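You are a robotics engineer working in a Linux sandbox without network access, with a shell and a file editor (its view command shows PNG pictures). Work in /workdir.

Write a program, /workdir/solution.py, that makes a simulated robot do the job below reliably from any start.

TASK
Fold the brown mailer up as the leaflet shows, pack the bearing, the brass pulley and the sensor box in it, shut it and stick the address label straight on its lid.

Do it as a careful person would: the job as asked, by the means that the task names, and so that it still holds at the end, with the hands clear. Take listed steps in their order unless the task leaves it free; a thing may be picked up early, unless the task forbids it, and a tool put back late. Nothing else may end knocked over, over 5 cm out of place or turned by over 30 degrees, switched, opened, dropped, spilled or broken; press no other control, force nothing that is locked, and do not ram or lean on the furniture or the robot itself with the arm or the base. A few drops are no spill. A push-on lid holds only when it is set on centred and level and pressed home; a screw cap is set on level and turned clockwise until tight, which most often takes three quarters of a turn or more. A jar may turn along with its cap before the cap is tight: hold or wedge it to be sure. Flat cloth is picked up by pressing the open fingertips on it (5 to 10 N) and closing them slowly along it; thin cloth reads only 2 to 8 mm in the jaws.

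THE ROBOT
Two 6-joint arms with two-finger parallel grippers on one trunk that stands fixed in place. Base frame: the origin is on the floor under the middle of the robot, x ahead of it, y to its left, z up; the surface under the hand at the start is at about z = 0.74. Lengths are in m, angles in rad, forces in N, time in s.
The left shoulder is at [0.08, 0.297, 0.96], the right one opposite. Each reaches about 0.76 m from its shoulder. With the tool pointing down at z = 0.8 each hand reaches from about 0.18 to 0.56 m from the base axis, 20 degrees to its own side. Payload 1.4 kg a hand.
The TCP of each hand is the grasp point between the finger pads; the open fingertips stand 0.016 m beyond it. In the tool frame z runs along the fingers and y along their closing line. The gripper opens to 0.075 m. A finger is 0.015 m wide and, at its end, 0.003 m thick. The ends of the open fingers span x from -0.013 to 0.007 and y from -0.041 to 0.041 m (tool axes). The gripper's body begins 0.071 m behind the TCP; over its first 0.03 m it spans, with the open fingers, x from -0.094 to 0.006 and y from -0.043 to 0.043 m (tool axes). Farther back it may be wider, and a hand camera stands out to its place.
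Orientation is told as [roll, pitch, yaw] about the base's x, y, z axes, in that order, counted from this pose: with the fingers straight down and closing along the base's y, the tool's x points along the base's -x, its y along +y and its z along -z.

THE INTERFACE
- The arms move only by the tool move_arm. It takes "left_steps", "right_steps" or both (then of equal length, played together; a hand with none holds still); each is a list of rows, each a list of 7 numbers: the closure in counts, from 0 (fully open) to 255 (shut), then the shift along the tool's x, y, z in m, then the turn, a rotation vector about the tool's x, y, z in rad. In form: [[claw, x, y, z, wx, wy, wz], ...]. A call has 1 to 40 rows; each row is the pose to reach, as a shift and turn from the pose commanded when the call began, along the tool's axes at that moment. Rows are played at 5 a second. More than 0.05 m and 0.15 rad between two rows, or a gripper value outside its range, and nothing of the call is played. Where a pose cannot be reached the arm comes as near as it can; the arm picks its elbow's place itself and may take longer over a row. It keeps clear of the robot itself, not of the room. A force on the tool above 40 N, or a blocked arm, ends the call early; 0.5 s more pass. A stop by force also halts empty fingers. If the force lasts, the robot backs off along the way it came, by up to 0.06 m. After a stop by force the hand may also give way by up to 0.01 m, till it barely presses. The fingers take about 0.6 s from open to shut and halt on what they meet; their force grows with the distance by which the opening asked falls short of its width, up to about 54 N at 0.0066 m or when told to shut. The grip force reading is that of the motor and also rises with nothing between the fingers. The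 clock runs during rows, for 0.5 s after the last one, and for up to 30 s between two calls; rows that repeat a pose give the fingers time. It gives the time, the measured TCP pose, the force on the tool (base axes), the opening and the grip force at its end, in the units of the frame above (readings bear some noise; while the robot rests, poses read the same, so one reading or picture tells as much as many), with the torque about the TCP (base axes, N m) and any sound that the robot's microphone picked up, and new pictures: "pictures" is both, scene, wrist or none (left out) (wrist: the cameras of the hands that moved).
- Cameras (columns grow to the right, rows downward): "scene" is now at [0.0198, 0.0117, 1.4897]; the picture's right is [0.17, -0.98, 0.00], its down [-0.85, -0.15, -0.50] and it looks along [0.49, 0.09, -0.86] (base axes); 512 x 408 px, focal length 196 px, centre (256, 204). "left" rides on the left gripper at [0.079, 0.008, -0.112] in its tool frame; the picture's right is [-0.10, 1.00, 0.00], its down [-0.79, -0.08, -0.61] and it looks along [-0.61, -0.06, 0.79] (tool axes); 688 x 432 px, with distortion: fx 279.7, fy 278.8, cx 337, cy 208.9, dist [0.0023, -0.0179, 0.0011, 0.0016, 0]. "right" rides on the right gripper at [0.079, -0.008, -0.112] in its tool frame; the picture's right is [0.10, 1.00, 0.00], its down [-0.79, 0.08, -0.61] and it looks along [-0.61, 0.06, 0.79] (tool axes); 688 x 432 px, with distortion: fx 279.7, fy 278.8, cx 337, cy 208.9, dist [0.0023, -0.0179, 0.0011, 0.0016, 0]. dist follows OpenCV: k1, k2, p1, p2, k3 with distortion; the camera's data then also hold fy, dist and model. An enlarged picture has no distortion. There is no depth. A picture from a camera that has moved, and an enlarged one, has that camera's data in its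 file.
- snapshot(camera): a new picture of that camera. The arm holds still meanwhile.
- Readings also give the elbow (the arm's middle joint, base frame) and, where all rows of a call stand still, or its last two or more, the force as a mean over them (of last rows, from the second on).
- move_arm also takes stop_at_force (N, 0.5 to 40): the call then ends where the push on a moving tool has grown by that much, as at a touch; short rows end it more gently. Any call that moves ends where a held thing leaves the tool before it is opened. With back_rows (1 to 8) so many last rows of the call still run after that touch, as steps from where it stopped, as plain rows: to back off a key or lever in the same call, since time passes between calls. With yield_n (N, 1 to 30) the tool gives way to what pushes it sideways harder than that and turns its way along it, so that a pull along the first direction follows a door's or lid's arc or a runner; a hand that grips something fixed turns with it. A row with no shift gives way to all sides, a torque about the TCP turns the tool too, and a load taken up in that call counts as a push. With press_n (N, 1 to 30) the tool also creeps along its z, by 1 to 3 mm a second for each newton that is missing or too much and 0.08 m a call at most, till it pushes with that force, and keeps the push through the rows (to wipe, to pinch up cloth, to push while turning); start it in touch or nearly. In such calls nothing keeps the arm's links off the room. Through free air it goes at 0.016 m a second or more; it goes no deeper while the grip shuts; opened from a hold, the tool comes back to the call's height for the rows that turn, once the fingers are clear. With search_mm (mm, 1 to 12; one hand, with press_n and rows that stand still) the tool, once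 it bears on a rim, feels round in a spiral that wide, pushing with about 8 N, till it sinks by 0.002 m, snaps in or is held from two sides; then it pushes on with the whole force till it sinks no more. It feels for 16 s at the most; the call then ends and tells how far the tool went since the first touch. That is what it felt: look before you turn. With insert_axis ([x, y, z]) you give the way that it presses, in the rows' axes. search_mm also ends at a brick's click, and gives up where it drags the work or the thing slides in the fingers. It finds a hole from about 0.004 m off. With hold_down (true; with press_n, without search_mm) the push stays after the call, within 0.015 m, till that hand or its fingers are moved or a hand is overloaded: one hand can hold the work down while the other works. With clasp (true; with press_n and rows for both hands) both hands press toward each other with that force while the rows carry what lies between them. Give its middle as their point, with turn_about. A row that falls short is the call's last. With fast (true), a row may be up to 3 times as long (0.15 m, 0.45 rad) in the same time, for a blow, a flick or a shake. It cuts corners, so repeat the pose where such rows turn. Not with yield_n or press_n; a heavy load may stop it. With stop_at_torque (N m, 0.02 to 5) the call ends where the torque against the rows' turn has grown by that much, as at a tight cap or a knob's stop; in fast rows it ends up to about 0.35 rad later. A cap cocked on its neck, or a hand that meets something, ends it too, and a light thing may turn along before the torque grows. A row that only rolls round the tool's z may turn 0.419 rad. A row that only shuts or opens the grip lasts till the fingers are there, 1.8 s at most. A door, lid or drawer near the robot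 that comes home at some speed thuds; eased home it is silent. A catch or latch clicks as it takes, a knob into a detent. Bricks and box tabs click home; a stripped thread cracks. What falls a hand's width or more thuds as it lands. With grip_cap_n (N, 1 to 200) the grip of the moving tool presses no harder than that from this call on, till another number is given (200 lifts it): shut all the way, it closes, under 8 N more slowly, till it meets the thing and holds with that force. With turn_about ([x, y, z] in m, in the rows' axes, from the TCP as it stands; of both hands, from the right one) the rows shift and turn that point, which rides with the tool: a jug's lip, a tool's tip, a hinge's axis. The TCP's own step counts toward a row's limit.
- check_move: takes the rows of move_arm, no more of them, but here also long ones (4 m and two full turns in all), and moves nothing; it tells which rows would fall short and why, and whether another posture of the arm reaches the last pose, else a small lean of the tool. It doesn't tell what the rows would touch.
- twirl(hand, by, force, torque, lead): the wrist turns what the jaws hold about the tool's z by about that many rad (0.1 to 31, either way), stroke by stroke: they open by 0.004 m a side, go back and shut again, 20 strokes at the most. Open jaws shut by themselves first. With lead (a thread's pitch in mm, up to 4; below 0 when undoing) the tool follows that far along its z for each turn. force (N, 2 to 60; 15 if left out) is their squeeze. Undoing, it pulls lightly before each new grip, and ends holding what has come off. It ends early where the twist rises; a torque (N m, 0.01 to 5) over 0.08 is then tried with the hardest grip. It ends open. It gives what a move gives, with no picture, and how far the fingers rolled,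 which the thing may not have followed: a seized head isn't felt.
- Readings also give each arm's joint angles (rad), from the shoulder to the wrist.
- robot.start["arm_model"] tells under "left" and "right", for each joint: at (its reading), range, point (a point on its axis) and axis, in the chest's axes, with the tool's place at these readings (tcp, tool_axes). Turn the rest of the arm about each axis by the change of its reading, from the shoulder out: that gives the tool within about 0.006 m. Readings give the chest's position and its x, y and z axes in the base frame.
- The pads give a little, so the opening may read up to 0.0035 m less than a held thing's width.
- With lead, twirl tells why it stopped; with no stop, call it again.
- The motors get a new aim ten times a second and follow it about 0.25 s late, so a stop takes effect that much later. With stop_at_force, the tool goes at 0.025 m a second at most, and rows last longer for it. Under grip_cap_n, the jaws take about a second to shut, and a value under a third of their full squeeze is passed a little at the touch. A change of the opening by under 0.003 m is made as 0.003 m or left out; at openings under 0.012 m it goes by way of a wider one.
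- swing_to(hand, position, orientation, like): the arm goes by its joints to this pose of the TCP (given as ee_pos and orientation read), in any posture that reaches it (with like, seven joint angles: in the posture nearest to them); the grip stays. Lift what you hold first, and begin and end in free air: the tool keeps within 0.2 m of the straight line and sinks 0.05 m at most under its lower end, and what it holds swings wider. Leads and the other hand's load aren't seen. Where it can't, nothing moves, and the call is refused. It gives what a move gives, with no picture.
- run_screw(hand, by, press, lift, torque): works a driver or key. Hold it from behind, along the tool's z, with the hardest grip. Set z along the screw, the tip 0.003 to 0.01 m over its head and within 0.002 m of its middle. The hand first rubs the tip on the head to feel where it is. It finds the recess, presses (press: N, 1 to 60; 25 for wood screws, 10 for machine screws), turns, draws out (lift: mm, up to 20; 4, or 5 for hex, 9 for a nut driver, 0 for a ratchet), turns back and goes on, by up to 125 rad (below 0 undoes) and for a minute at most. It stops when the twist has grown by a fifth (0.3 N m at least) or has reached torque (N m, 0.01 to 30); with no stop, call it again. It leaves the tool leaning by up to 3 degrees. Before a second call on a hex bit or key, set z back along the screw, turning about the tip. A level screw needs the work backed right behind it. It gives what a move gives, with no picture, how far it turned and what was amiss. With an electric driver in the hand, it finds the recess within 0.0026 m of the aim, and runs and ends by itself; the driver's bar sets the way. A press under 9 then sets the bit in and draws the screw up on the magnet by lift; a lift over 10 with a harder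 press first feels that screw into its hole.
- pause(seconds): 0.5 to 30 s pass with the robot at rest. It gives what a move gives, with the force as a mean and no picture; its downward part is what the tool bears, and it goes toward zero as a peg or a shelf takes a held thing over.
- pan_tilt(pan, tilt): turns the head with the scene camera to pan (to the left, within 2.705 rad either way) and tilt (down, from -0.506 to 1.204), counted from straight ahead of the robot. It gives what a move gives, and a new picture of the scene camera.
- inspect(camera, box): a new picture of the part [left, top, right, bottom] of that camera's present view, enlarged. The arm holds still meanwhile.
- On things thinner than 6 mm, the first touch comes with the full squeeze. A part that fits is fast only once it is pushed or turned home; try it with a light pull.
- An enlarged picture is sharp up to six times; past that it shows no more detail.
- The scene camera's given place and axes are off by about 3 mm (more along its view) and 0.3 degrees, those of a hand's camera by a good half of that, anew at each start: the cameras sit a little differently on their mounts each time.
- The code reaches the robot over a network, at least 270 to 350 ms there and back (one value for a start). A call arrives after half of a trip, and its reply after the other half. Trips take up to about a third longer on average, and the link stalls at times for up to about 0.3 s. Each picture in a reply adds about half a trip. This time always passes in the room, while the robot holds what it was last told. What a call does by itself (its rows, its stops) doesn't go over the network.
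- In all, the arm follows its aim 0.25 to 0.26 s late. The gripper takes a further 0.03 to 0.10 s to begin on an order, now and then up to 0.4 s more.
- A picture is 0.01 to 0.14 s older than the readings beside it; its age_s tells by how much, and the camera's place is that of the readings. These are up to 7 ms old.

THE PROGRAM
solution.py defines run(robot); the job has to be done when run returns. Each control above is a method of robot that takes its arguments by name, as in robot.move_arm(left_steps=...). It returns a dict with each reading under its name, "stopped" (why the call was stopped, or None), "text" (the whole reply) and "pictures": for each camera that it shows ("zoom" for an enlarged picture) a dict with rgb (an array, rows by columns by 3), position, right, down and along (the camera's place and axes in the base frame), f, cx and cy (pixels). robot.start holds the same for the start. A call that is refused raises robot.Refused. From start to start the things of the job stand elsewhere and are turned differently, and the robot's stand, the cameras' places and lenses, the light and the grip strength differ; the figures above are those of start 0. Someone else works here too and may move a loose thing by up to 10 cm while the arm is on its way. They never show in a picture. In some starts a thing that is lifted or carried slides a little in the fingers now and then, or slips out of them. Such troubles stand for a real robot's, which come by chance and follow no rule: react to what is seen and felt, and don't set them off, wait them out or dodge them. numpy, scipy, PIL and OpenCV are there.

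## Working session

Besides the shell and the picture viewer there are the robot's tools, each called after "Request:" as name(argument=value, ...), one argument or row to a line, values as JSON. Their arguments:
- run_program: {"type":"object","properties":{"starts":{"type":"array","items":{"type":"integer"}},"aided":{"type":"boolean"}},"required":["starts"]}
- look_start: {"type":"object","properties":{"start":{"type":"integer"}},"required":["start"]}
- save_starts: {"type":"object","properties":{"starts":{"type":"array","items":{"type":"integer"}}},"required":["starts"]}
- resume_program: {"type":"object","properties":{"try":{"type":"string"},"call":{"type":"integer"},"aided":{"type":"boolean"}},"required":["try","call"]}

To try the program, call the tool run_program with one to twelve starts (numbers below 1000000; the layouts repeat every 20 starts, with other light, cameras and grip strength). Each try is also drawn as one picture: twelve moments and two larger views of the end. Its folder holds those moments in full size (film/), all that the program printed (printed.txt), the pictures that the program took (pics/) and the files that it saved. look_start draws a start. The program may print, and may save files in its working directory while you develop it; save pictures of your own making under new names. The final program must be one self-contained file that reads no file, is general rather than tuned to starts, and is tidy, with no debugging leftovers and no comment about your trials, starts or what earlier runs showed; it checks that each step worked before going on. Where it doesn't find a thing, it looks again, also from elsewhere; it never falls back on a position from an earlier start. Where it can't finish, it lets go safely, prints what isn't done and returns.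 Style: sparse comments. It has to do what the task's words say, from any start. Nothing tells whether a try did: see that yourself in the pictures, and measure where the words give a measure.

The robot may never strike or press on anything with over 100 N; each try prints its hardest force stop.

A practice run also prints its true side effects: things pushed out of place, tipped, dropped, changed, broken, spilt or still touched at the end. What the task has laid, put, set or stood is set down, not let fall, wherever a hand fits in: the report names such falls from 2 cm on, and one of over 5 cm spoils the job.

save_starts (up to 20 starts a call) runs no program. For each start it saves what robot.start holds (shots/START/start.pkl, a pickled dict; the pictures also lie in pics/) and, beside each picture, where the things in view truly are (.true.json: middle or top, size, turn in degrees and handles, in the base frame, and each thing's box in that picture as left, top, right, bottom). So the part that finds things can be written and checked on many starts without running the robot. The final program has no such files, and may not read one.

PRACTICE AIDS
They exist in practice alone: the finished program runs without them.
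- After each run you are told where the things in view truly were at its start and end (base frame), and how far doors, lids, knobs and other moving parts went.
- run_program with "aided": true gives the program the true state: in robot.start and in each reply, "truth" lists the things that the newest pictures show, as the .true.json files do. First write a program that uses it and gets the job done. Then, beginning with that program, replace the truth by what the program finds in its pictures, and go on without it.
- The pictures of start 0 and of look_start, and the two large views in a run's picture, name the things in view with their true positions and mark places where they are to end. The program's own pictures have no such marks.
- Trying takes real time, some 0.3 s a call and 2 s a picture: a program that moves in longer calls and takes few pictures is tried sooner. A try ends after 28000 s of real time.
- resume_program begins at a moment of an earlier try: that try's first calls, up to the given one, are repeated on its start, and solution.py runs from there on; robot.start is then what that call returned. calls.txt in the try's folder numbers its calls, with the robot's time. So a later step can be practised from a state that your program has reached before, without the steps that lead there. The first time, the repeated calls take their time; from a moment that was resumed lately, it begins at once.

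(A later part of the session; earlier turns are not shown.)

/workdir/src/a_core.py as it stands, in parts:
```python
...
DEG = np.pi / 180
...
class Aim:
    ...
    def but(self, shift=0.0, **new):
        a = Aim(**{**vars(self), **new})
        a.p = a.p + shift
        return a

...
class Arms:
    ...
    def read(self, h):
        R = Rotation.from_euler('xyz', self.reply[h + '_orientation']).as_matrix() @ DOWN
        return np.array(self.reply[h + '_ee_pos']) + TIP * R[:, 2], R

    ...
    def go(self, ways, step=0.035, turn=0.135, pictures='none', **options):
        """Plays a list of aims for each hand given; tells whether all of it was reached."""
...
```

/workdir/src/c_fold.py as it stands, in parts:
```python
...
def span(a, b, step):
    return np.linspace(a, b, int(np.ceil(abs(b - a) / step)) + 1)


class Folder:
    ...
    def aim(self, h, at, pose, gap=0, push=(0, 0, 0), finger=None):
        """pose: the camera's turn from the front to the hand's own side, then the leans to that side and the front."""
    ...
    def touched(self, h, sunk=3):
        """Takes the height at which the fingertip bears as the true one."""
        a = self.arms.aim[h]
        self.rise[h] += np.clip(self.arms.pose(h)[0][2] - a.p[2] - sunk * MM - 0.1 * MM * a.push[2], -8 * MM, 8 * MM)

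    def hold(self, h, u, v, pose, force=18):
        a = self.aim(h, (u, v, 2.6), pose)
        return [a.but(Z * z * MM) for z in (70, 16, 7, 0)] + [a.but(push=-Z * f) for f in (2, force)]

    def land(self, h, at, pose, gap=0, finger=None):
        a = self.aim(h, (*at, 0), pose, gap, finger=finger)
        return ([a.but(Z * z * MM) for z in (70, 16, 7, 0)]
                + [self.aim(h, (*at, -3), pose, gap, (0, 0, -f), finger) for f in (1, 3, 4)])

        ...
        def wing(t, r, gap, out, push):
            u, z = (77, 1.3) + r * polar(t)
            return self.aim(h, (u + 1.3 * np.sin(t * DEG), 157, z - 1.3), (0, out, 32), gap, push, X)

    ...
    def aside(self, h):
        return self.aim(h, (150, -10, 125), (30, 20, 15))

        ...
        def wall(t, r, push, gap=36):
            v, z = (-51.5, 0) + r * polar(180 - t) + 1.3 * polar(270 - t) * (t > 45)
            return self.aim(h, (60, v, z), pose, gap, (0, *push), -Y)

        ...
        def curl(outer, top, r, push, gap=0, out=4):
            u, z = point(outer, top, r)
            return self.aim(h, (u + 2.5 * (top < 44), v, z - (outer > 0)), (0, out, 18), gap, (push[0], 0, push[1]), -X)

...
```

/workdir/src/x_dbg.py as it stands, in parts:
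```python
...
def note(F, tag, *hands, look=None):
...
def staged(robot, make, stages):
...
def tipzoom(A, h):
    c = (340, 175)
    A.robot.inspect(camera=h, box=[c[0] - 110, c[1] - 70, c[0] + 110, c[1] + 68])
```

```bash
cd /workdir; cat src/c_fold.py; cat src/x_dbg.py; cat src/e5.py; cat src/e6.py
```

```text
# ---------------------------------------------------------------- folding

def polar(angle):
    return np.array([np.cos(angle * DEG), np.sin(angle * DEG)])


def span(a, b, step):
    return np.linspace(a, b, int(np.ceil(abs(b - a) / step)) + 1)


class Folder:
    """Folds the mailer. Places are in mm: toward the hand's own side, toward the lid, and up."""

    def __init__(self, arms, box):
        self.arms, self.box = arms, box
        self.rise = {h: 0.0 for h in HANDS}

    def axes(self, h):
        return self.box.R * [-SIDE[h], 1, 1]

    def aim(self, h, at, pose, gap=0, push=(0, 0, 0), finger=None):
        """pose: the camera's turn from the front to the hand's own side, then the leans to that side and the front."""
        M = self.axes(h)
        yaw, out, front = np.array(pose) * DEG
        up = unit(M @ [np.tan(out), -np.tan(front), 1])
        R = tool(self.box.yaw + np.pi / 2 - SIDE[h] * yaw, up + 1e-9 * X, np.arccos(up[2]))
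        lever = np.zeros(3) if finger is None else R[:, 1] * np.sign(R[:, 1] @ M @ finger) * gap * MM / 2
        corner = max(4 * R[2, 0], -6 * R[2, 0]) + 2.5 * abs(R[2, 1])
        p = self.box.centre + M @ at * MM + Z * (self.rise[h] + corner * MM)
        return Aim(p - lever, R, gap * MM, M @ push, np.cross(lever, M @ push))

    def touched(self, h, sunk=3):
        """Takes the height at which the fingertip bears as the true one."""
        a = self.arms.aim[h]
        self.rise[h] += np.clip(self.arms.pose(h)[0][2] - a.p[2] - sunk * MM - 0.1 * MM * a.push[2], -8 * MM, 8 * MM)

    def hold(self, h, u, v, pose, force=18):
        a = self.aim(h, (u, v, 2.6), pose)
        return [a.but(Z * z * MM) for z in (70, 16, 7, 0)] + [a.but(push=-Z * f) for f in (2, force)]

    def land(self, h, at, pose, gap=0, finger=None):
        a = self.aim(h, (*at, 0), pose, gap, finger=finger)
        return ([a.but(Z * z * MM) for z in (70, 16, 7, 0)]
                + [self.aim(h, (*at, -3), pose, gap, (0, 0, -f), finger) for f in (1, 3, 4)])

    def clear(self, h, by=0.07):
        a = self.arms.aim[h].but(push=0 * Z, twist=0 * Z)
        return [a, a.but(Z * by)]

    def back_wall(self, h):
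        """Turns up a wing of the lid, and by it bends the back wall over."""
        A, o = self.arms, OTHER[h]
        A.go({h: self.land(h, (134, 157), (0, 10, 32), 36, X), o: self.hold(o, 60, -5, (75, 35, 12))})
        self.touched(h)
        self.note('landed', h, o)

        def wing(t, r, gap, out, push):
            u, z = (77, 1.3) + r * polar(t)
            return self.aim(h, (u + 1.3 * np.sin(t * DEG), 157, z - 1.3), (0, out, 32), gap, push, X)

        way = [wing(0, 45, 36, 10, (-5, 0, -2.5))] * 3 + [wing(0, 45, 36, 10, (-4, 0, -1))]
        way += [wing(t, 45, 36, 10, (-3, 0, 0)).but(-Z * 0.001) for t in span(6, 42, 9)]
        A.go({h: way})
        self.note('wing lifted', h, o, look=(77, 160))
        way = [wing(60, 36, 28, 6, (-2, 0, 0)), wing(75, 30, 20, 3, (-2, 0, 0)), wing(90, 24, 14, 0, (-2, 0, 0))]
        grip = self.aim(h, (77, 157, 25), (0, 0, 32))
        A.go({h: way + [grip] * 5}, grip_cap_n=self.pinch)
        self.note('wing pinched', h, o, look=(77, 160))

        def carry(wall, lid, lean, push):
            pin = (51.5, 1.3) + 53 * polar(wall) + 47.2 * polar(lid) + 35.4 * polar(lid + 90)
            return self.aim(h, (77, *(pin - 10 * polar(90 + lean) - (0, 3.2))), (0, 0, lean), 0, (0, *push))

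        way = [carry(t, t * 0.1, 32 + t * 0.05, min(1, t / 70) * 4 * polar(90 + t)) for t in span(8, 88, 10)]
        A.go({h: way})
        self.note('wall 88', h, o, look=(0, 51))
        way = [carry(t, t - 78, 36, (4 + (t - 88) * 0.09) * polar(180 + (t - 88) * 1.4)) for t in span(95, 143, 8)]
        A.go({h: way + way[-1:]})
        self.note('wall 143', h, o, look=(0, 51))
        way = [carry(t, 65 - (143 - t) * 0.4, 36, (0, 0)) for t in span(133, 83, 12)]
        A.go({h: way + [way[-1].but(gap=0.03)] * 2 + [way[-1].but(-way[-1].R[:, 2] * 0.05, gap=0.03)]})
        self.note('released', h, o, look=(0, 51))

    def steady(self, h):
        """The way to press the base down from the hand's own side."""
        return self.hold(h, 35, -8, (5, 28, 28))

    def aside(self, h):
        return self.aim(h, (150, -10, 125), (30, 20, 15))

    def front_wall(self, h):
        A, o = self.arms, OTHER[h]
        pose = (90, 30, 10)
        A.go({h: [self.aside(h)] + self.land(h, (60, -118), pose, 36, -Y), o: self.clear(o, 0.02) + self.hold(o, 62, 20, (25, 35, 25))[1:]})
        self.touched(h)
        self.note('landed', h, o)

        def wall(t, r, push, gap=36):
            v, z = (-51.5, 0) + r * polar(180 - t) + 1.3 * polar(270 - t) * (t > 45)
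            return self.aim(h, (60, v, z), pose, gap, (0, *push), -Y)

        way = [wall(0, 54, (7, -2.5))] * 3 + [wall(0, 54, (6, -1))] + [wall(t, 54, (5, 0)).but(-Z * 0.001) for t in span(5, 45, 8)]
        A.go({h: way})
        self.note('front lifted', h, o, look=(0, -51))
        way = [wall(t, max(40, 54 - (t - 45) * 0.4), (2 + t * 0.033) * polar(min(0, 90 - t))) for t in span(55, 143, 11)]
        A.go({h: way + way[-1:]})
        self.note('front 143', h, o, look=(0, -51))
        way = [wall(t, 42, (0, 0)) for t in span(128, 68, 20)]
        A.go({h: way + [way[-1].but(Z * 0.04)]})
        self.note('released', h, o, look=(0, -51))

    def ear(self, h, end):
        """Sweeps an ear of the back (end 1) or front (end -1) wall round till it nearly meets its wall."""
        A = self.arms

        def at(t, r=35, push=0.0, z=12):
            u, v = (85, 54) + r * polar(-t) + 5 * polar(90 - t)
            f = push * polar(-90 - t)
            k = np.clip((t - 20) / 100, 0, 1)
            pose = (90 * k, 44 - 6 * k, 15) if end > 0 else (90, 30 + 8 * k, 0)
            return self.aim(h, (u, v * end, z), pose, 0, (f[0], f[1] * end, 0))

        start = at(-35, 40)
        side = self.axes(h) @ X
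        A.go({h: [start.but(side * 0.045 + Z * 0.07), start.but(side * 0.04), start]})
        self.note('ear start', h)
        way = [at(t, 35, max(0, t) / 60) for t in span(-10, 155, 15)]
        A.go({h: way + way[-1:]})
        self.note('ear over', h, look=(85, 0))
        way = [at(t) for t in span(135, 65, 24)]
        A.go({h: way + [way[-1].but(side * 0.03 + Z * 0.06)]})
        self.note('ear free', h, look=(85, 0))

    def side_wall(self, h):
        """Curls a side up and over the ears, then squeezes it till its tab is in the slot."""
        A, v = self.arms, -22
        A.go({h: self.land(h, (216, v), (0, 4, 18))})
        self.touched(h)
        self.note('landed', h)

        def point(outer, top, r):
            inner = outer + 2 * top
            return (88.3, 1.3) + 53.2 * polar(outer) + 6.5 * polar(outer + top) + r * polar(inner) + 1.3 * polar(inner - 90)

        def curl(outer, top, r, push, gap=0, out=4):
            u, z = point(outer, top, r)
            return self.aim(h, (u + 2.5 * (top < 44), v, z - (outer > 0)), (0, out, 18), gap, (push[0], 0, push[1]), -X)

        way = [curl(0, 0, 52.5, (-5, -2.5))] * 3 + [curl(0, 0, 52.5, (-3.5, -1))]
        way += [curl(t, t * 0.64, 52.5, (-2.5, 0)) for t in (2, 5, 9, 14, 20, 26)]
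        A.go({h: way})
        self.note('side lifted', h, look=(120, 0))
        way = [curl(*k, (-2, 0), g, 8) for *k, g in ((35, 21, 47, 15), (47, 23, 42, 30), (60, 26, 39, 45), (75, 30, 37, 60),
                                                     (86, 34, 36, 70), (93, 38, 36, 70))]
        way += [curl(93, 43, 36, (-1.5, -1.5), 70, 8)]
        A.go({h: way})
        self.note('side over', h, look=(120, 0))
        way = [curl(91, top, 38, (0, -1.5), g, out) for top, g, out in
               ((50, 66, 7), (56, 56, 6), (62, 44, 5), (68, 36, 4), (74, 29, 2), (80, 22, 0))]
        A.go({h: way})
        self.note('side down', h, look=(85, 0))
        last = self.aim(h, (85, v, 12), (0, 0, 18))
        A.go({h: [last.but(gap=0.014)] + [last] * 6}, grip_cap_n=30)
        self.note('squeezed', h, look=(85, 0))
        A.go({h: [last.but(gap=0.03)] * 3 + [last.but(Z * 0.08, gap=0.03)]})
        self.note('side free', h, look=(85, 0))


import sys, time, pickle
sys.stdout = open('log.txt', 'w', buffering=1)
np.set_printoptions(linewidth=200, suppress=True)
T0 = time.time()
TRUTH = {}


def show(A, h, tag=''):
    p, R = A.pose(h); a = A.aim[h]
    print('[%.0f/%.0f]' % (A.reply['time_s'], time.time() - T0), tag, h[0], np.round(p * 1000), 'err', np.round((p - a.p) * 1000, 1),
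          'rot', np.round(rotvec(R @ a.R.T) / DEG, 1), 'F', np.round(A.force(h)), 'gap %.1f' % (A.gap(h) * 1000))


def angles(r):
    ab = lambda n: ''.join(w[0] for w in n.replace('brown mailer ', '').split()) if n != 'brown mailer lid' else 'lid'
    o = ' '.join('%s=%d' % (ab(t['name']), round(t['now'])) for t in r.get('truth', []) if 'now' in t)
    for t in r.get('truth', []):
        if t['name'] == 'brown mailer': o += ' | %s yaw %s tilt %s' % (t['centre'], t['yaw'], t['tilt'])
    if 'click' in r['text']: o += ' CLICK'
    return o


def truepose(r):
    m = [t for t in r['truth'] if t['name'] == 'brown mailer'][0]
    a0 = m['yaw'] * DEG
    d = [wrap(np.arctan2(t['axis'][1], t['axis'][0]) - a0, np.pi / 2) for t in r['truth'] if 'axis' in t and abs(t['axis'][2]) < 0.05]
    d = [x for x in d if abs(x) < 0.03]
    return np.array(m['centre'][:2] + [0.74]), a0 + (np.mean(d) if d else 0)


def peek(A, P, half=50, tag=''):
    if 'sp' not in TRUTH: TRUTH['sp'] = A.robot.snapshot(camera='scene')['pictures']['scene']
    p = TRUTH['sp']; d = P - np.array(p['position']); z = d @ p['along']
    c = np.array([p['cx'] + p['f'] * (d @ p['right']) / z, p['cy'] + p['f'] * (d @ p['down']) / z])
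    b = half * 408 / 512
    r = A.robot.inspect(camera='scene', box=[int(c[0] - half), int(c[1] - b), int(c[0] + half), int(c[1] + b)])
    print('   ', tag, angles(r))
    return r


PARK = {h: Aim([0.25, 0.5 * SIDE[h], 0.99], DOWN, OPEN) for h in HANDS}


def calibrate(A, box):
    cal = {h: Calibration(h) for h in HANDS}
    mid = box.at(0, 50)
    x = np.clip(mid[0], 0.33, 0.40); y = np.clip(mid[1], -0.08, 0.08)
    poses = [((0, .10, .10), -20), ((0, .13, .07), -70), ((-.03, .11, .12), -45)]
    for k, (d, yaw) in enumerate(poses):
        A.go({h: [Aim(np.array([x + d[0], y + d[1] * SIDE[h], TABLE + d[2]]), tool(yaw * DEG * SIDE[h], Y * SIDE[h], 0.15 if k != 1 else 0), OPEN)] for h in HANDS}, step=0.045, pictures='wrist')
        for h in HANDS:
            ok = cal[h].add(A, View(A.reply['pictures'][h]), box)
    for h in HANDS:
        print(h, len(cal[h].shots), np.round(cal[h].x[:6] / DEG, 2), np.round(cal[h].x[6:9] * 1000, 1))
        A.aim[h] = Aim(*A.pose(h), OPEN)
    return cal


class Counted:
    def __init__(self, robot):
        self.r, self.n, self.last = robot, 0, robot.start
        self.start, self.Refused = robot.start, robot.Refused

    def __getattr__(self, name):
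        def call(**k):
            self.n += 1
            self.last = getattr(self.r, name)(**k)
            return self.last
        return call


def note(F, tag, *hands, look=None):
    A = F.arms; o = '%3d [%.0f] %s:' % (A.robot.n, A.reply['time_s'], tag)
    for h in hands:
        p, R = A.pose(h); a = A.aim[h]; M = F.axes(h)
        o += ' %s %s err %s gap %.0f' % (h[0], np.round(M.T @ (p - F.box.centre) * 1000).astype(int), np.round(M.T @ (p - a.p) * 1000).astype(int), A.gap(h) * 1000)
        if tag == 'landed': o += ' rise %.1f' % (F.rise[h] * 1000)
    if 'click' in A.reply['text']: o += ' CLICK'
    print(o)
    if look is not None:
        r = peek(A, F.box.centre + F.axes(hands[0]) @ [look[0] * 0.5, look[1] * 0.5, 30] * MM, 55)


class Pk(pickle.Pickler):
    def persistent_id(self, o):
        return o.__name__ if isinstance(o, type) and o.__module__ == Pk.__module__ else None

    def reducer_override(self, o):
        if type(o).__module__ == Pk.__module__ and not isinstance(o, type):
            return type(o).__new__, (type(o),), vars(o)
        return NotImplemented


class Upk(pickle.Unpickler):
    def persistent_load(self, name):
        return globals()[name]


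def staged(robot, make, stages):
    try:
        staged_(robot, make, stages)
    except Exception:
        import traceback; print(traceback.format_exc()[-900:])
    try:
        A = TRUTH['F'].arms
        if TRUTH.get('park', True):
            A.go({h: [A.aim[h].but(push=0 * Z, twist=0 * Z), A.aim[h].but(Z * 0.08, push=0 * Z, twist=0 * Z), Aim([0.3, 0.56 * SIDE[h], 1.02], tool(0, -X - Y * SIDE[h], 0.9), 0.03)] for h in HANDS}, step=0.048, turn=0.145)
    except Exception as e:
        print(e)
    robot.pan_tilt(pan=2.5, tilt=-0.5)


def staged_(robot, make, stages):
    import glob, os
    robot = Counted(robot); key = lambda r: (r['time_s'], tuple(r['left_ee_pos']), tuple(r['right_ee_pos']))
    k0 = 0
    if robot.start['time_s'] > 0:
        flat = lambda k: np.r_[k[0] / 200, k[1], k[2]]
        files = [f for f in sorted(glob.glob('/workdir/runs/*_%s/state_*.pkl' % os.getcwd().split('_')[-1]), reverse=True)
                 if abs(float(f[:-4].split('_')[-1]) - robot.start['time_s']) < 3] or sorted(glob.glob('/workdir/runs/*/state_*.pkl'), reverse=True)[:40]
        d, st = min(((np.linalg.norm(flat(s[0]) - flat(key(robot.start))), s) for s in (Upk(open(f, 'rb')).load() for f in files)), key=lambda x: x[0])
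        print('resumed', st[1], 'mismatch %.4f' % d, robot.start['time_s'], st[0][0])
        _, done, robot.n, sa, sf = st
        F = make(robot, False); F.arms.__dict__.update(sa); F.__dict__.update(sf)
        k0 = [n for n, _ in stages].index(done) + 1
    else:
        F = make(robot, True)
    TRUTH['F'] = F
    for name, fn in stages[k0:]:
        fn(F)
        if robot.last is not F.arms.reply: F.arms.reply = robot.pause(seconds=0.5)
        print('== after', name, 'call', robot.n, 'real %d' % (time.time() - T0))
        plain = lambda o, skip: {k: v for k, v in vars(o).items() if k not in skip}
        save = (key(F.arms.reply), name, robot.n, plain(F.arms, ('robot', 'reply')), plain(F, ('arms', 'robot')))
        with open('state_%s_%.1f.pkl' % (name, F.arms.reply["time_s"]), 'wb') as f: Pk(f).dump(save)


def tipzoom(A, h):
    c = (340, 175)
    A.robot.inspect(camera=h, box=[c[0] - 110, c[1] - 70, c[0] + 110, c[1] + 68])


Folder.note = note
Folder.pinch = 25


def make(robot, fresh):
    A = Arms(robot)
    return Folder(A, Box(*truepose(robot.start)) if fresh else None)


def cal(F):
    F.arms.robot.pan_tilt(pan=0, tilt=1.1)
    F.cal = calibrate(F.arms, F.box)
    F.w = 'left' if F.box.at(0, 150)[1] > 0 else 'right'
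    F.o = OTHER[F.w]


def relook(F):
    r = peek(F.arms, F.box.at(0, 30), 70, 'relook')
    if any(t['name'] == 'brown mailer' for t in r['truth']): F.box = Box(*truepose(r))


def ears1(F):
    F.arms.go({F.w: [F.aside(F.w)], F.o: F.clear(F.o, 0.01) + F.steady(F.o)[1:]})
    F.ear(F.w, 1); F.ear(F.w, -1)


def swap(F, h):
    A, o = F.arms, OTHER[h]
    A.go({h: F.clear(h) + [F.aside(h)], o: [F.aside(o)]}); relook(F); A.go({o: F.steady(o)})


def ears2(F):
    swap(F, F.o); F.ear(F.o, 1); F.ear(F.o, -1)


def side2(F):
    swap(F, F.w); F.side_wall(F.w)


def end(F):
    F.arms.go({h: F.clear(h) + [F.aside(h), PARK[h]] for h in HANDS}); relook(F)


def run(robot):
    staged(robot, make, [('cal', cal), ('back', lambda F: F.back_wall(F.w)), ('front', lambda F: F.front_wall(F.w)), ('end', end)])
exec(open('/workdir/src/e5.py').read())


def test(F):
    A, h, o = F.arms, F.w, F.o
    A.go({o: F.hold(o, 60, -5, (75, 35, 12))}); F.note('hold', o)
    for k, (out, gap, down) in enumerate(((10, 36, 5), (0, 0, 5), (4, 70, 5))):
        pose = (0, out, 32)
        fin = X if gap else None
        A.go({h: F.land(h, (132, 173), pose, gap, fin)}); F.touched(h); F.note('landed', h)
        e = 122 + (0 if gap else 2.5)
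        A.go({h: [F.aim(h, (u, 173, 0), pose, gap, (-f, 0, -down), fin) for u, f in ((132, 1), (132, 2), (130, 3), (126, 3.5), (e, 3.5), (e, 4.5), (e, 5.5))]}); F.note('push', h)
        tipzoom(A, h)
        A.go({h: [F.aim(h, (e, 173, 0), pose, gap, (-4.5, 0, -d), fin) for d in (3.5, 2, 1)]}); F.note('light', h)
        A.go({h: [F.aim(h, (e, 173, z), pose, gap, (-4, 0, 0), fin) for z in (0, 2, 5, 8)]}); F.note('up', h, look=(77, 160))
        tipzoom(A, h)
        A.go({h: [F.aim(h, (e, 173, 0), pose, gap, (-2, 0, -1), fin), F.aim(h, (e + 10, 173, 5), pose, gap, finger=fin), F.aim(h, (e + 10, 173, 30), pose, gap, finger=fin)]})


def run(robot):
    staged(robot, make, [('cal', cal), ('test', test)])
```

```bash
cd /workdir; cat dev/model.py; cat dev/chk1.py; cat dev/fake.py; cat lg wz; ./lg 026; ./lg 022
```

```text
"""Offline clearance checker."""
from scipy.spatial import ConvexHull
def _box(x,y,h): return [(a,b,c) for a in x for b in y for c in h]
def _cyl(c,axis,r,l0,l1,n=10):
    axis=unit(axis); e=unit(np.cross(axis,[0.3,0.5,0.8])); f=np.cross(axis,e)
    return np.array([np.array(c)+axis*l+r*(e*np.cos(t)+f*np.sin(t)) for l in (l0,l1) for t in np.linspace(0,2*np.pi,n,endpoint=False)])
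def hand_parts(h,a):
    g=a.gap*500; parts={}
    for s in (-1,1):
        L=[((-4,6),2.5,0),((-27,6),6.5,26),((-63,8),20,60),((-94,9),25,69),((-94,9),25,76)]
        for k in range(4):
            parts['f%d%+d'%(k,s)]=sum([_box(x,(s*g,s*(g+t)),(hh,)) for x,t,hh in L[k:k+2]],[])
    parts['body']=_box((-94,6),(-43,43),(76,98))
    parts['motor']=_cyl((-44,0,0),(0,0,1),29,98,210)
    parts['cam']=_box((68,97),(-14,14),(114,142))
    parts['stalk']=_box((-20,70),(-4,4),(120,130))
    out={k:a.p+(np.array(v,float)*[1,1,-1]*MM)@a.R.T for k,v in parts.items()}
    q=inverse(h,a.p,a.R)[0]; _,_,P,ax=forward(h,q)
    out['j5']=_cyl(P[4],ax[4],0.033,-0.04,0.085)
    out['link']=_cyl(P[3],P[4]-P[3],0.04,-0.03,0.09)
    out['fore']=_cyl(P[2],P[3]-P[2],0.045,0,0.25)
    return out
def hull_points(V,step=0.006):
    H=ConvexHull(V); out=[V]
    for s in H.simplices:
        for i in range(3):
            a,b=V[s[i]],V[s[(i+1)%3]]; n=int(np.linalg.norm(b-a)/step)
            if n: out.append(a+(b-a)*np.linspace(0,1,n+2)[1:-1,None])
    return np.vstack(out)
def sdist(V,P):
    E=ConvexHull(V).equations
    return (P@E[:,:3].T+E[:,3]).max(1).min()
def fill(poly,step=3.0):
    poly=np.array(poly,np.float32); lo,hi=poly.min(0),poly.max(0)
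    G=[(x,y) for x in np.arange(lo[0],hi[0],step*1.5) for y in np.arange(lo[1],hi[1],step*1.5) if cv2.pointPolygonTest(poly,(float(x),float(y)),False)>=0]
    for a,b in zip(poly,np.roll(poly,-1,0)):
        G+=[a+(b-a)*t for t in np.linspace(0,1,int(np.linalg.norm(b-a)/step)+2)]
    return np.c_[np.array(G),np.full(len(G),1.3)]
def _m(p,su,sv): return [(u*su,v*sv) for u,v in p]
_ear=[(85,55.2),(129.5,55.2),(133.3,59.5),(133.3,87.5),(107.5,102),(85,103.5)]
_wing=[(77,107.5),(80.5,107.5),(92.8,112.9),(100.8,119.5),(110.5,131.5),(122,150.9),(122,183),(77,199)]
def _rect(u0,u1,v0,v1): return [(u0,v0),(u1,v0),(u1,v1),(u0,v1)]
PAN={'front':(None,(0,-51.5),(-1,0),_rect(-86,86,-105.7,-51.5)),'back':(None,(0,51.5),(1,0),_rect(-86,86,51.5,104.5)),
     'lid':('back',(0,104.5),(1,0),_rect(-78,78,104.5,204.5)),'flap':('lid',(0,204.5),(1,0),[(-73,204.5),(73,204.5),(73,235),(58,252),(-58,252),(-73,235)])}
for n,s in (('r',1),('l',-1)):
    PAN[n+'fe']=('front',(85*s,0),(0,-s),_m(_ear,s,-1)); PAN[n+'be']=('back',(85*s,0),(0,-s),_m(_ear,s,1))
    PAN[n+'wing']=('lid',(77*s,0),(0,-s),_m(_wing,s,1))
    PAN[n+'out']=(None,(88.3*s,0),(0,-s),_m(_rect(88.3,141.5,-53.5,53.5),s,1))
    PAN[n+'top']=(n+'out',(141.5*s,0),(0,-s),_m(_rect(141.5,148,-50,50),s,1))
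    PAN[n+'in']=(n+'top',(148*s,0),(0,-s),_m(_rect(148,200.5,-48,48),s,1))
PTS={k:fill(v[3]) for k,v in PAN.items()}
def panels(box,ang):
    out={}
    for k in PAN:
        P=PTS[k]; j=k
        while j:
            par,c,ax,_=PAN[j]; c=np.array([*c,1.3])
            P=(P-c)@rot(np.array([*ax,0])*ang.get(j,0)*DEG).T+c; j=par
        out[k]=box.centre+P@box.R.T*MM
    return out
class Mock(Arms):
    def __init__(self,box):
        self.box=box; self.aim={h:PARK[h] for h in HANDS}; self.ang={}; self.skip=(); self.log=[]; self.rows_n=0
        self.offset={h:np.zeros(6) for h in HANDS}; self.trim={h:np.zeros(6) for h in HANDS}; self.sent={h:self.command(h,PARK[h]) for h in HANDS}
        self.every=2
    def pose(self,h): return self.aim[h].p,self.aim[h].R
    def gap(self,h): return self.aim[h].gap
    def settle(self,*a,**k): pass
    def go(self,ways,step=0.035,turn=0.135,pictures='none',**o):
        rows={h:self.rows(h,w,step,turn) for h,w in ways.items()}; n=max(map(len,rows.values())); self.rows_n+=n+4.5
        pan=panels(self.box,self.ang); res={}
        def rec(key,val,what):
            if val<res.get(key,(9e9,))[0]: res[key]=(val,what)
        for i in range(n):
            for h,r in rows.items():
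                a,q,Q=r[min(i,len(r)-1)]; self.aim[h]=a; self.sent[h]=(q,Q)
                rec(h[0]+' reach',min(inverse(h,q,Q)[1],inverse(h,a.p,a.R)[1])*100,'')
            if i%self.every and i!=n-1: continue
            parts={h:hand_parts(h,self.aim[h]) for h in HANDS}
            for h in rows:
                allp=np.vstack(list(parts[h].values())); low=allp[allp[:,2]<0.87]
                if len(low): rec(h[0]+' x',low[:,0].min()*1000,'')
                for k,V in parts[h].items():
                    if k[:2]!='f0': rec(h[0]+' z',(V[:,2].min()-TABLE)*1000,k)
                    if k in('fore','link'): continue
                    for pn,P in pan.items():
                        if pn in self.skip or P[:,2].max()<TABLE+0.003: continue
                        rec(h[0]+' box',sdist(V,P)*1000,'%s/%s@%d'%(k,pn,i))
            if np.linalg.norm(self.aim['left'].p-self.aim['right'].p)<0.35:
                for k,V in parts['left'].items():
                    P=hull_points(V,0.012)
                    for k2,V2 in parts['right'].items():
                        if np.linalg.norm(V.mean(0)-V2.mean(0))<0.22: rec('hands',sdist(V2,P)*1000,'%s/%s@%d'%(k,k2,i))
        self.log.append('  %2d rows: '%n+' | '.join('%s %d %s'%(k,v[0],v[1]) for k,v in sorted(res.items()) if not(k.endswith(' z') and v[0]>15) and not(k.endswith(' x') and v[0]>200) and not (k.endswith('box') and v[0]>25) and not (k.endswith('reach') and v[0]>50)))
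        print(self.log[-1]); return True
PARK = {h: Aim([0.25, 0.5 * SIDE[h], 0.99], DOWN, OPEN) for h in HANDS}
import sys
for f in ('src/a_core.py','src/b_see.py','src/c_fold.py','dev/model.py'): exec(open('/workdir/'+f).read())
x,y,yaw=map(float,sys.argv[1:4])
box=Box((x,y),yaw*DEG); A=Mock(box); F=Folder(A,box); F.pinch=25
F.note=lambda t,*a,**k:print(t)
F.touched=lambda h:None
F.back_wall('right')
A.ang=dict(back=80,lid=-40,rwing=45)
F.front_wall('right')
print(A.rows_n/5)
import pickle,sys,os,runpy,numpy as np,json
from scipy.spatial.transform import Rotation as Rot
D=np.diag([-1.,1,-1])
class Fake:
    class Refused(Exception): pass
    def __init__(s,n):
        s.start=pickle.load(open(f'/workdir/shots/{n}/start.pkl','rb')); s.r=dict(s.start)
        T={}
        for c in ('scene','left','right'):
            for t in json.load(open(f'/workdir/shots/{n}/pics/000_{c}.true.json'))['things']: T.setdefault(t['name'],t)
        s.start['truth']=s.r['truth']=list(T.values()); s.r['text']=''; s.r['stopped']=None
        s.r['pictures']=dict(s.r['pictures'],zoom=s.r['pictures']['scene'])
    def out(s,t): s.r=dict(s.r,time_s=s.r['time_s']+t); return s.r
    def move_arm(s,**k):
        n=0; s.r=dict(s.r)
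        for h in('left','right'):
            rows=k.get(h+'_steps')
            if not rows: continue
            json.dumps(rows); n=len(rows); assert n<=40; a=np.vstack([np.zeros(7),rows]); assert np.isfinite(a).all()
            assert np.linalg.norm(np.diff(a[:,1:4],axis=0),axis=1).max()<=0.05
            R=Rot.from_euler('xyz',s.r[h+'_orientation']).as_matrix()@D
            s.r[h+'_ee_pos']=(s.r[h+'_ee_pos']+R@a[-1,1:4]).tolist()
            s.r[h+'_orientation']=Rot.from_matrix(R@Rot.from_rotvec(a[-1,4:]).as_matrix()@D).as_euler('xyz').tolist()
            s.r[h+'_finger_gap']=0.075*(1-a[-1,0]/255)
        return s.out(n/5+0.9)
    def swing_to(s,hand,position,orientation,**k):
        s.r=dict(s.r); s.r[hand+'_ee_pos']=position; s.r[hand+'_orientation']=orientation; return s.out(2)
    def __getattr__(s,name): return lambda **k: s.out(0.5)
os.makedirs('/tmp/fake_start1',exist_ok=True); os.chdir('/tmp/fake_start1')
out=sys.stdout
runpy.run_path('/workdir/solution.py')['run'](Fake(int(sys.argv[1]) if len(sys.argv)>1 else 1))
sys.stdout.flush(); t=open('log.txt').read()
print(t[t.index('File')-50:] if 'File "' in t else 'smoke ok: '+[l for l in t.split('\n') if l][-1],file=out)
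#!/bin/bash
for f in /workdir/runs/$1*/log.txt; do echo "## $f"; sed -E 's/ [a-z]+=-?0\b//g; s/ +/ /g' $f; done
#!/usr/bin/env python3
import sys,glob,os
from PIL import Image
kind=sys.argv[2]
fs=[f for f in sorted(glob.glob('/workdir/runs/%s*/pics/*zoom.png'%sys.argv[1])) if kind=='a' or (Image.open(f).width>600)==(kind=='w')]
if len(sys.argv)>5: fs=eval('fs[%s]'%sys.argv[5])
os.system('python3 /workdir/dev/mont.py %s %s %s'%(sys.argv[3],sys.argv[4],' '.join(fs)))
## /workdir/runs/026_start1/log.txt
resumed cal mismatch 0.0004 10.5 10.5
 5 [15] hold: l [64 -9 3] err [ 4 -4 -1] gap 0
 6 [19] landed: r [114 170 -1] err [ 0 -3 -2] gap 36 rise -4.2
 7 [21] push: r [ 99 173 0] err [-5 0 1] gap 36
 9 [24] light: r [ 97 176 2] err [-7 3 2] gap 36
 10 [25] up: r [ 97 177 4] err [-7 4 -3] gap 36
 rlw=2 | [0.374, -0.026, 0.741] yaw -97.0 tilt 0
 15 [31] landed: r [129 172 -3] err [-3 -1 2] gap 0 rise -4.4
 16 [34] push: r [114 173 -3] err [-10 0 0] gap 0
 18 [36] light: r [115 173 -1] err [-10 0 1] gap 0
 19 [38] up: r [115 174 1] err [-10 1 -4] gap 0
 rlw=2 | [0.375, -0.026, 0.741] yaw -96.0 tilt 0
 23 [43] landed: r [ 98 173 -1] err [1 0 3] gap 70 rise -4.0
 24 [46] push: r [ 81 170 -1] err [-6 -3 0] gap 71
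 26 [48] light: r [ 76 171 1] err [-11 -2 2] gap 71
 27 [49] up: r [ 76 171 4] err [-11 -1 -3] gap 71
 rlw=3 | [0.376, -0.026, 0.741] yaw -96.0 tilt 0
== after test call 30 real 135
## /workdir/runs/022_start1/log.txt
left 3 [-0.06 -1.48 2.56 -2.84 -1.36 0.16] [-1.4 -0.4 -0.1]
right 3 [-0.61 2.71 -3.71 3.92 -0.97 -2.25] [1. 0.3 0.2]
== after cal call 4 real 28
 5 [15] landed: r [117 147 -1] err [ 1 -9 -5] gap 36 rise -4.0 l [ 67 -11 3] err [ 7 -6 -1] gap 0 rise 0.0
 6 [18] wing lifted: r [ 73 158 29] err [-21 1 0] gap 36 l [ 67 -11 3] err [ 7 -6 -1] gap 0
 | [0.372, -0.027, 0.741] yaw -98.0 tilt 0
 9 [22] wing pinched: r [ 75 156 23] err [-2 -1 0] gap 0 l [ 67 -11 3] err [ 7 -6 -1] gap 0
 | [0.372, -0.027, 0.741] yaw -98.0 tilt 0
 11 [25] wall 88: r [83 69 71] err [ 6 -31 -13] gap 0 l [ 67 -11 3] err [ 7 -6 -1] gap 0
 | [0.372, -0.027, 0.741] yaw -98.0 tilt 0
 13 [28] wall 143: r [101 -32 50] err [ 24 -35 -28] gap 0 l [ 67 -11 3] err [ 7 -6 -1] gap 0
 | [0.372, -0.027, 0.741] yaw -98.0 tilt 0
 15 [32] released: r [ 79 56 143] err [ 2 -2 -2] gap 30 l [ 67 -11 3] err [ 7 -6 -1] gap 0
 | [0.372, -0.027, 0.741] yaw -98.0 tilt 0
== after back call 16 real 85
Traceback (most recent call last):
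 File "solution.py", line 660, in staged
 staged_(robot, make, stages)
 ~~~~~~~^^^^^^^^^^^^^^^^^^^^^
 File "solution.py", line 685, in staged_
 save = (key(robot.last), name, robot.n, plain(F.arms, ('robot', 'reply')), plain(F, ('arms', 'robot')))
 ~~~^^^^^^^^^^^^
 File "solution.py", line 668, in <lambda>
 robot = Counted(robot); key = lambda r: (r['time_s'], tuple(r['left_ee_pos']), tuple(r['right_ee_pos']))
 ~^^^^^^^^^^
KeyError: 'time_s'
```

View /workdir/start0/pics/000_scene.png

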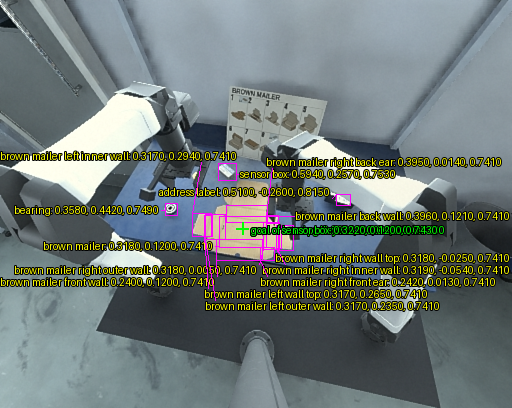

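```bash
cd /workdir; python3 - <<'E'
import re
s=open('src/c_fold.py').read()
s=s.replace('''    def clear(self, h, by=0.07):''','''    def pry(self, h, edge, inward, pose, gap=0, finger=None, force=4.0):
        """Slides a fingertip over the table up to a flat panel's edge, and leans on that edge."""
        d = np.array(inward, float)
        steps = ((10, 1, 5), (10, 2, 5), (8, 3, 5), (4, 3.5, 5), (0, 3.5, 5), (0, 4.5, 5), (0, force + 1, 5),
                 (0, force + 0.5, 3.5), (0, force + 0.5, 2), (0, force + 0.5, 1))
        return [self.aim(h, (*(edge - d * s), 0), pose, gap, (*(d * f), -down), finger) for s, f, down in steps]

    def clear(self, h, by=0.07):''')
s=s.replace("self.land(h, (134, 157), (0, 10, 32), 36, X)","self.land(h, (133, 171), (0, 10, 32), 36, X)")
s=s.replace("return self.aim(h, (u + 1.3 * np.sin(t * DEG), 157, z - 1.3), (0, out, 32), gap, push, X)","return self.aim(h, (u + 1.3 * np.sin(t * DEG), max(157, 171 - t * 0.2), z - 1.3), (0, out, 32), gap, push, X)")
s=s.replace('''        way = [wing(0, 45, 36, 10, (-5, 0, -2.5))] * 3 + [wing(0, 45, 36, 10, (-4, 0, -1))]
        way += [wing(t, 45, 36, 10, (-3, 0, 0)).but(-Z * 0.001) for t in span(6, 42, 9)]
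''','''        way = self.pry(h, (122, 171), (-1, 0), (0, 10, 32), 36, X, 3.5)
        way += [wing(t, 45, 36, 10, (-3.5 + t / 60, 0, 0)) for t in (0, 3, 7, 12, 18, 26, 34, 42)]
''')
s=s.replace('''        way = [wall(0, 54, (7, -2.5))] * 3 + [wall(0, 54, (6, -1))] + [wall(t, 54, (5, 0)).but(-Z * 0.001) for t in span(5, 45, 8)]
''','''        way = self.pry(h, (60, -105.7), (0, 1), pose, 36, -Y, 5.5)
        way += [wall(t, 54, (5.5 - t / 40, 0)) for t in (0, 3, 7, 12, 18, 26, 35, 45)]
''')
s=s.replace("self.land(h, (60, -118), pose, 36, -Y)","self.land(h, (60, -117), pose, 36, -Y)")
s=s.replace("self.land(h, (216, v), (0, 4, 18))","self.land(h, (214, v), (0, 4, 18))")
s=s.replace('''        way = [curl(0, 0, 52.5, (-5, -2.5))] * 3 + [curl(0, 0, 52.5, (-3.5, -1))]
        way += [curl(t, t * 0.64, 52.5, (-2.5, 0)) for t in (2, 5, 9, 14, 20, 26)]
''','''        way = self.pry(h, (203, v), (-1, 0), (0, 4, 18), force=3)
        way += [curl(t, t * 0.64, 52.5, (-3, 0)) for t in (0, 1, 2, 5, 9, 14, 20, 26)]
''')
open('src/c_fold.py','w').write(s)
E
./mk e5
```

```text
smoke ok: == after end call 28 real 4
```

Request:
resume_program(
  try="022_start1",
  call=4,
  aided=true,
)

```text
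start 1: the program ran to its end; ended at 68 s after 26 calls; force stops 0; side effects: none; picture: runs/027_start1/film.png
truly, at the start (base frame, m): brown mailer middle [0.371, -0.027, 0.741], turned -99.0 degrees; bearing middle [0.399, 0.262, 0.749], turned -117.0 degrees; brown mailer inside top [0.375, -0.028, 0.743], turned -99.0 degrees; brass pulley middle [0.486, 0.278, 0.753], turned -111.0 degrees; sensor box middle [0.547, 0.114, 0.753], turned 149.0 degrees; address label middle [0.46, -0.329, 0.815], turned -91.0 degrees; brown mailer right front ear middle [0.278, -0.121, 0.741], turned to -0.0 degrees (shut 90.0, open 0.0); brown mailer right outer wall middle [0.353, -0.141, 0.741], turned to -0.0 degrees (shut 90.0, open 0.0); brown mailer right wall top middle [0.348, -0.17, 0.741], turned to -0.0 degrees (shut 90.0, open 0.0); brown mailer front wall middle [0.294, -0.015, 0.741], turned to 0.0 degrees (shut 90.0, open 0.0); brown mailer right inner wall middle [0.343, -0.199, 0.741], turned to -0.0 degrees (shut 90.0, open 0.0); brown mailer right back ear middle [0.43, -0.145, 0.741], turned to 0.0 degrees (shut 90.0, open 0.0); brown mailer left front ear middle [0.313, 0.091, 0.741], turned to -0.0 degrees (shut 90.0, open 0.0); brown mailer back wall middle [0.448, -0.04, 0.741], turned to -0.0 degrees (shut 90.0, open 0.0); brown mailer left inner wall middle [0.399, 0.144, 0.741], turned to -0.0 degrees (shut 90.0, open 0.0); brown mailer left wall top middle [0.394, 0.116, 0.741], turned to -0.0 degrees (shut 90.0, open 0.0)
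truly, at the end (base frame, m): brown mailer middle [0.377, -0.027, 0.742], turned -96.0 degrees; bearing middle [0.399, 0.262, 0.749], turned -117.0 degrees; brown mailer inside top [0.38, -0.028, 0.743], turned -96.0 degrees; brass pulley middle [0.486, 0.278, 0.753], turned -111.0 degrees; sensor box middle [0.547, 0.114, 0.753], turned 149.0 degrees; address label middle [0.46, -0.329, 0.815], turned -91.0 degrees; label feeder middle [0.504, -0.33, 0.777], turned -91.0 degrees; brown mailer right inner wall middle [0.36, -0.2, 0.742], turned to -0.0 degrees (shut 90.0, open 0.0)
truly, parts that move: brown mailer right front ear turns from 90 (shut) to 0 (open) degrees: -0 at the start, -0 to -0 on the way, 0 at the end; brown mailer right outer wall turns from 90 (shut) to 0 (open) degrees: -0 at the start, -0 to 0.3 on the way, 0.3 at the end; brown mailer right wall top turns from 90 (shut) to 0 (open) degrees: -0 at the start, -0 to -0 on the way, -0 at the end; brown mailer front wall turns from 90 (shut) to 0 (open) degrees: 0 at the start, 0 to 0.1 on the way, 0.1 at the end; brown mailer right inner wall turns from 90 (shut) to 0 (open) degrees: -0 at the start, -0 to -0 on the way, -0 at the end; brown mailer right back ear turns from 90 (shut) to 0 (open) degrees: 0 at the start, 0 to 0.2 on the way, 0.2 at the end; brown mailer left front ear turns from 90 (shut) to 0 (open) degrees: -0 at the start, -0 to 0.1 on the way, 0.1 at the end; brown mailer back wall turns from 90 (shut) to 0 (open) degrees: -0 at the start, -0 to 5.6 on the way, 0 at the end
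```

```bash
cd /workdir; ./lg 027; ./wz 027 s 4 0.7
```

```text
## /workdir/runs/027_start1/log.txt
resumed cal mismatch 0.0004 10.5 10.5
 5 [15] landed: r [114 167 -1] err [-1 -3 -1] gap 36 rise -4.0 l [64 -7 3] err [ 4 -2 -1] gap 0 rise 0.0
 6 [20] wing lifted: r [ 98 169 24] err [ 5 7 -6] gap 36 l [64 -7 3] err [ 4 -2 -1] gap 0
 rlw=12 lid=3 bw=6 | [0.373, -0.026, 0.741] yaw -98.0 tilt 0
 9 [23] wing pinched: r [ 76 156 25] err [-1 -1 2] gap 0 l [64 -7 3] err [ 4 -2 -1] gap 0
 | [0.374, -0.026, 0.741] yaw -97.0 tilt 0
 11 [26] wall 88: r [82 69 71] err [ 5 -31 -12] gap 0 l [64 -7 3] err [ 4 -2 -1] gap 0
 | [0.374, -0.026, 0.741] yaw -97.0 tilt 0
 13 [30] wall 143: r [100 -32 51] err [ 23 -35 -27] gap 0 l [64 -7 3] err [ 4 -2 -1] gap 0
 | [0.374, -0.026, 0.741] yaw -97.0 tilt 0
 15 [34] released: r [ 78 57 143] err [ 1 -1 -2] gap 30 l [64 -7 3] err [ 4 -2 -1] gap 0
 | [0.374, -0.026, 0.741] yaw -97.0 tilt 0
== after back call 17 real 67
 18 [41] landed: r [ 59 -98 4] err [-1 1 8] gap 36 rise 1.0 l [64 16 3] err [ 2 -4 -2] gap 0 rise 0.0
 19 [45] front lifted: r [ 52 -45 50] err [-8 27 7] gap 36 l [64 16 3] err [ 2 -4 -2] gap 0
 | [0.376, -0.027, 0.741] yaw -96.0 tilt 0
 21 [49] front 143: r [61 19 28] err [ 1 22 -1] gap 36 l [64 16 3] err [ 2 -4 -2] gap 0
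 | [0.376, -0.027, 0.741] yaw -96.0 tilt 0
 23 [52] released: r [ 62 -51 79] err [ 2 -1 -4] gap 36 l [64 16 3] err [ 2 -4 -2] gap 0
 | [0.376, -0.027, 0.741] yaw -96.0 tilt 0
== after front call 25 real 102
 relook | [0.377, -0.027, 0.742] yaw -96.0 tilt 0
== after end call 28 real 115
```

View /tmp/m.png

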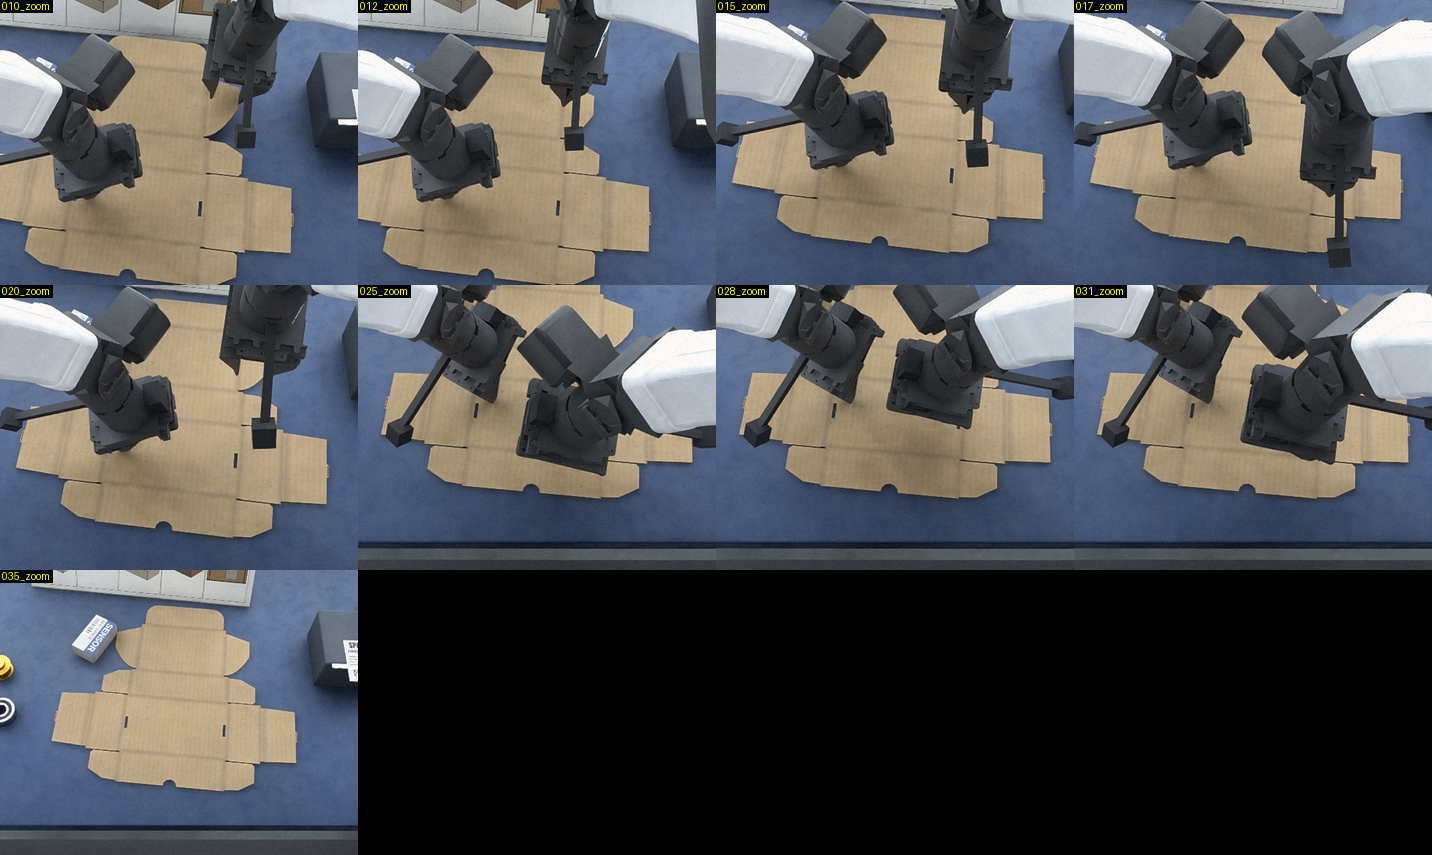

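```bash
cd /workdir; cat > src/e6.py <<'E'
exec(open('/workdir/src/e5.py').read())


def test(F):
    A, h, o = F.arms, F.w, F.o
    A.go({h: [F.aside(h)], o: F.hold(o, 40, 20, (25, 35, 25))}); F.note('hold', o)
    for k, (pose, gap, u) in enumerate((((90, 30, 10), 36, 60), ((90, 15, 20), 0, 35))):
        fin = -Y if gap else None
        e = -105.7 - (0 if gap else 2.5)
        A.go({h: F.land(h, (u, e - 11), pose, gap, fin)}); F.touched(h); F.note('landed', h)
        tipzoom(A, h)
        way = F.pry(h, (u, e), (0, 1), pose, gap, fin, 5.5)
        A.go({h: way[:7]}); F.note('push', h); tipzoom(A, h)
        A.go({h: way[7:]}); F.note('light', h); tipzoom(A, h)
        A.go({h: [F.aim(h, (u, e, z), pose, gap, (0, 6, 0), fin) for z in (0, 2, 5, 8, 12)]}); F.note('up', h, look=(0, -100))
        tipzoom(A, h)
        A.go({h: [F.aim(h, (u, e, 0), pose, gap, (0, 2, -1), fin), F.aim(h, (u, e - 10, 5), pose, gap, finger=fin), F.aim(h, (u, e - 10, 30), pose, gap, finger=fin)]})


def run(robot):
    staged(robot, make, [('cal', cal), ('test', test)])
E
./mk e6
```

```text
smoke ok: == after test call 26 real 5
```

Request:
resume_program(
  try="022_start1",
  call=4,
  aided=true,
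)

```text
start 1: the program ran to its end; ended at 51 s after 24 calls; force stops 0; side effects: none; picture: runs/028_start1/film.png
truly, at the start (base frame, m): brown mailer middle [0.371, -0.027, 0.741], turned -99.0 degrees; bearing middle [0.399, 0.262, 0.749], turned -117.0 degrees; brown mailer inside top [0.375, -0.028, 0.743], turned -99.0 degrees; brass pulley middle [0.486, 0.278, 0.753], turned -111.0 degrees; sensor box middle [0.547, 0.114, 0.753], turned 149.0 degrees; address label middle [0.46, -0.329, 0.815], turned -91.0 degrees; brown mailer right front ear middle [0.278, -0.121, 0.741], turned to -0.0 degrees (shut 90.0, open 0.0); brown mailer right outer wall middle [0.353, -0.141, 0.741], turned to -0.0 degrees (shut 90.0, open 0.0); brown mailer right wall top middle [0.348, -0.17, 0.741], turned to -0.0 degrees (shut 90.0, open 0.0); brown mailer front wall middle [0.294, -0.015, 0.741], turned to 0.0 degrees (shut 90.0, open 0.0); brown mailer right inner wall middle [0.343, -0.199, 0.741], turned to -0.0 degrees (shut 90.0, open 0.0); brown mailer right back ear middle [0.43, -0.145, 0.741], turned to 0.0 degrees (shut 90.0, open 0.0); brown mailer left front ear middle [0.313, 0.091, 0.741], turned to -0.0 degrees (shut 90.0, open 0.0); brown mailer back wall middle [0.448, -0.04, 0.741], turned to -0.0 degrees (shut 90.0, open 0.0); brown mailer left inner wall middle [0.399, 0.144, 0.741], turned to -0.0 degrees (shut 90.0, open 0.0); brown mailer left wall top middle [0.394, 0.116, 0.741], turned to -0.0 degrees (shut 90.0, open 0.0)
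truly, at the end (base frame, m): brown mailer middle [0.374, -0.028, 0.742], turned -97.0 degrees; brown mailer inside top [0.378, -0.029, 0.743], turned -97.0 degrees; brass pulley middle [0.486, 0.278, 0.753], turned -111.0 degrees; sensor box middle [0.547, 0.114, 0.753], turned 149.0 degrees; address label middle [0.46, -0.329, 0.815], turned -91.0 degrees; label feeder middle [0.504, -0.33, 0.777], turned -91.0 degrees; brown mailer right inner wall middle [0.352, -0.201, 0.742], turned to -0.0 degrees (shut 90.0, open 0.0)
truly, parts that move: brown mailer right front ear turns from 90 (shut) to 0 (open) degrees: -0 at the start, -0 to -0 on the way, 0 at the end; brown mailer right outer wall turns from 90 (shut) to 0 (open) degrees: -0 at the start, -0 to 0.2 on the way, 0.2 at the end; brown mailer right wall top turns from 90 (shut) to 0 (open) degrees: -0 at the start, -0 to -0 on the way, -0 at the end; brown mailer front wall turns from 90 (shut) to 0 (open) degrees: 0 at the start, 0 to 0.5 on the way, 0.4 at the end; brown mailer right inner wall turns from 90 (shut) to 0 (open) degrees: -0 at the start, -0 to -0 on the way, -0 at the end; brown mailer right back ear turns from 90 (shut) to 0 (open) degrees: 0 at the start, 0 to 0 on the way, 0 at the end; brown mailer left front ear turns from 90 (shut) to 0 (open) degrees: -0 at the start, -0 to -0 on the way, 0 at the end; brown mailer back wall turns from 90 (shut) to 0 (open) degrees: -0 at the start, -0 to 0.1 on the way, 0.1 at the end
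```

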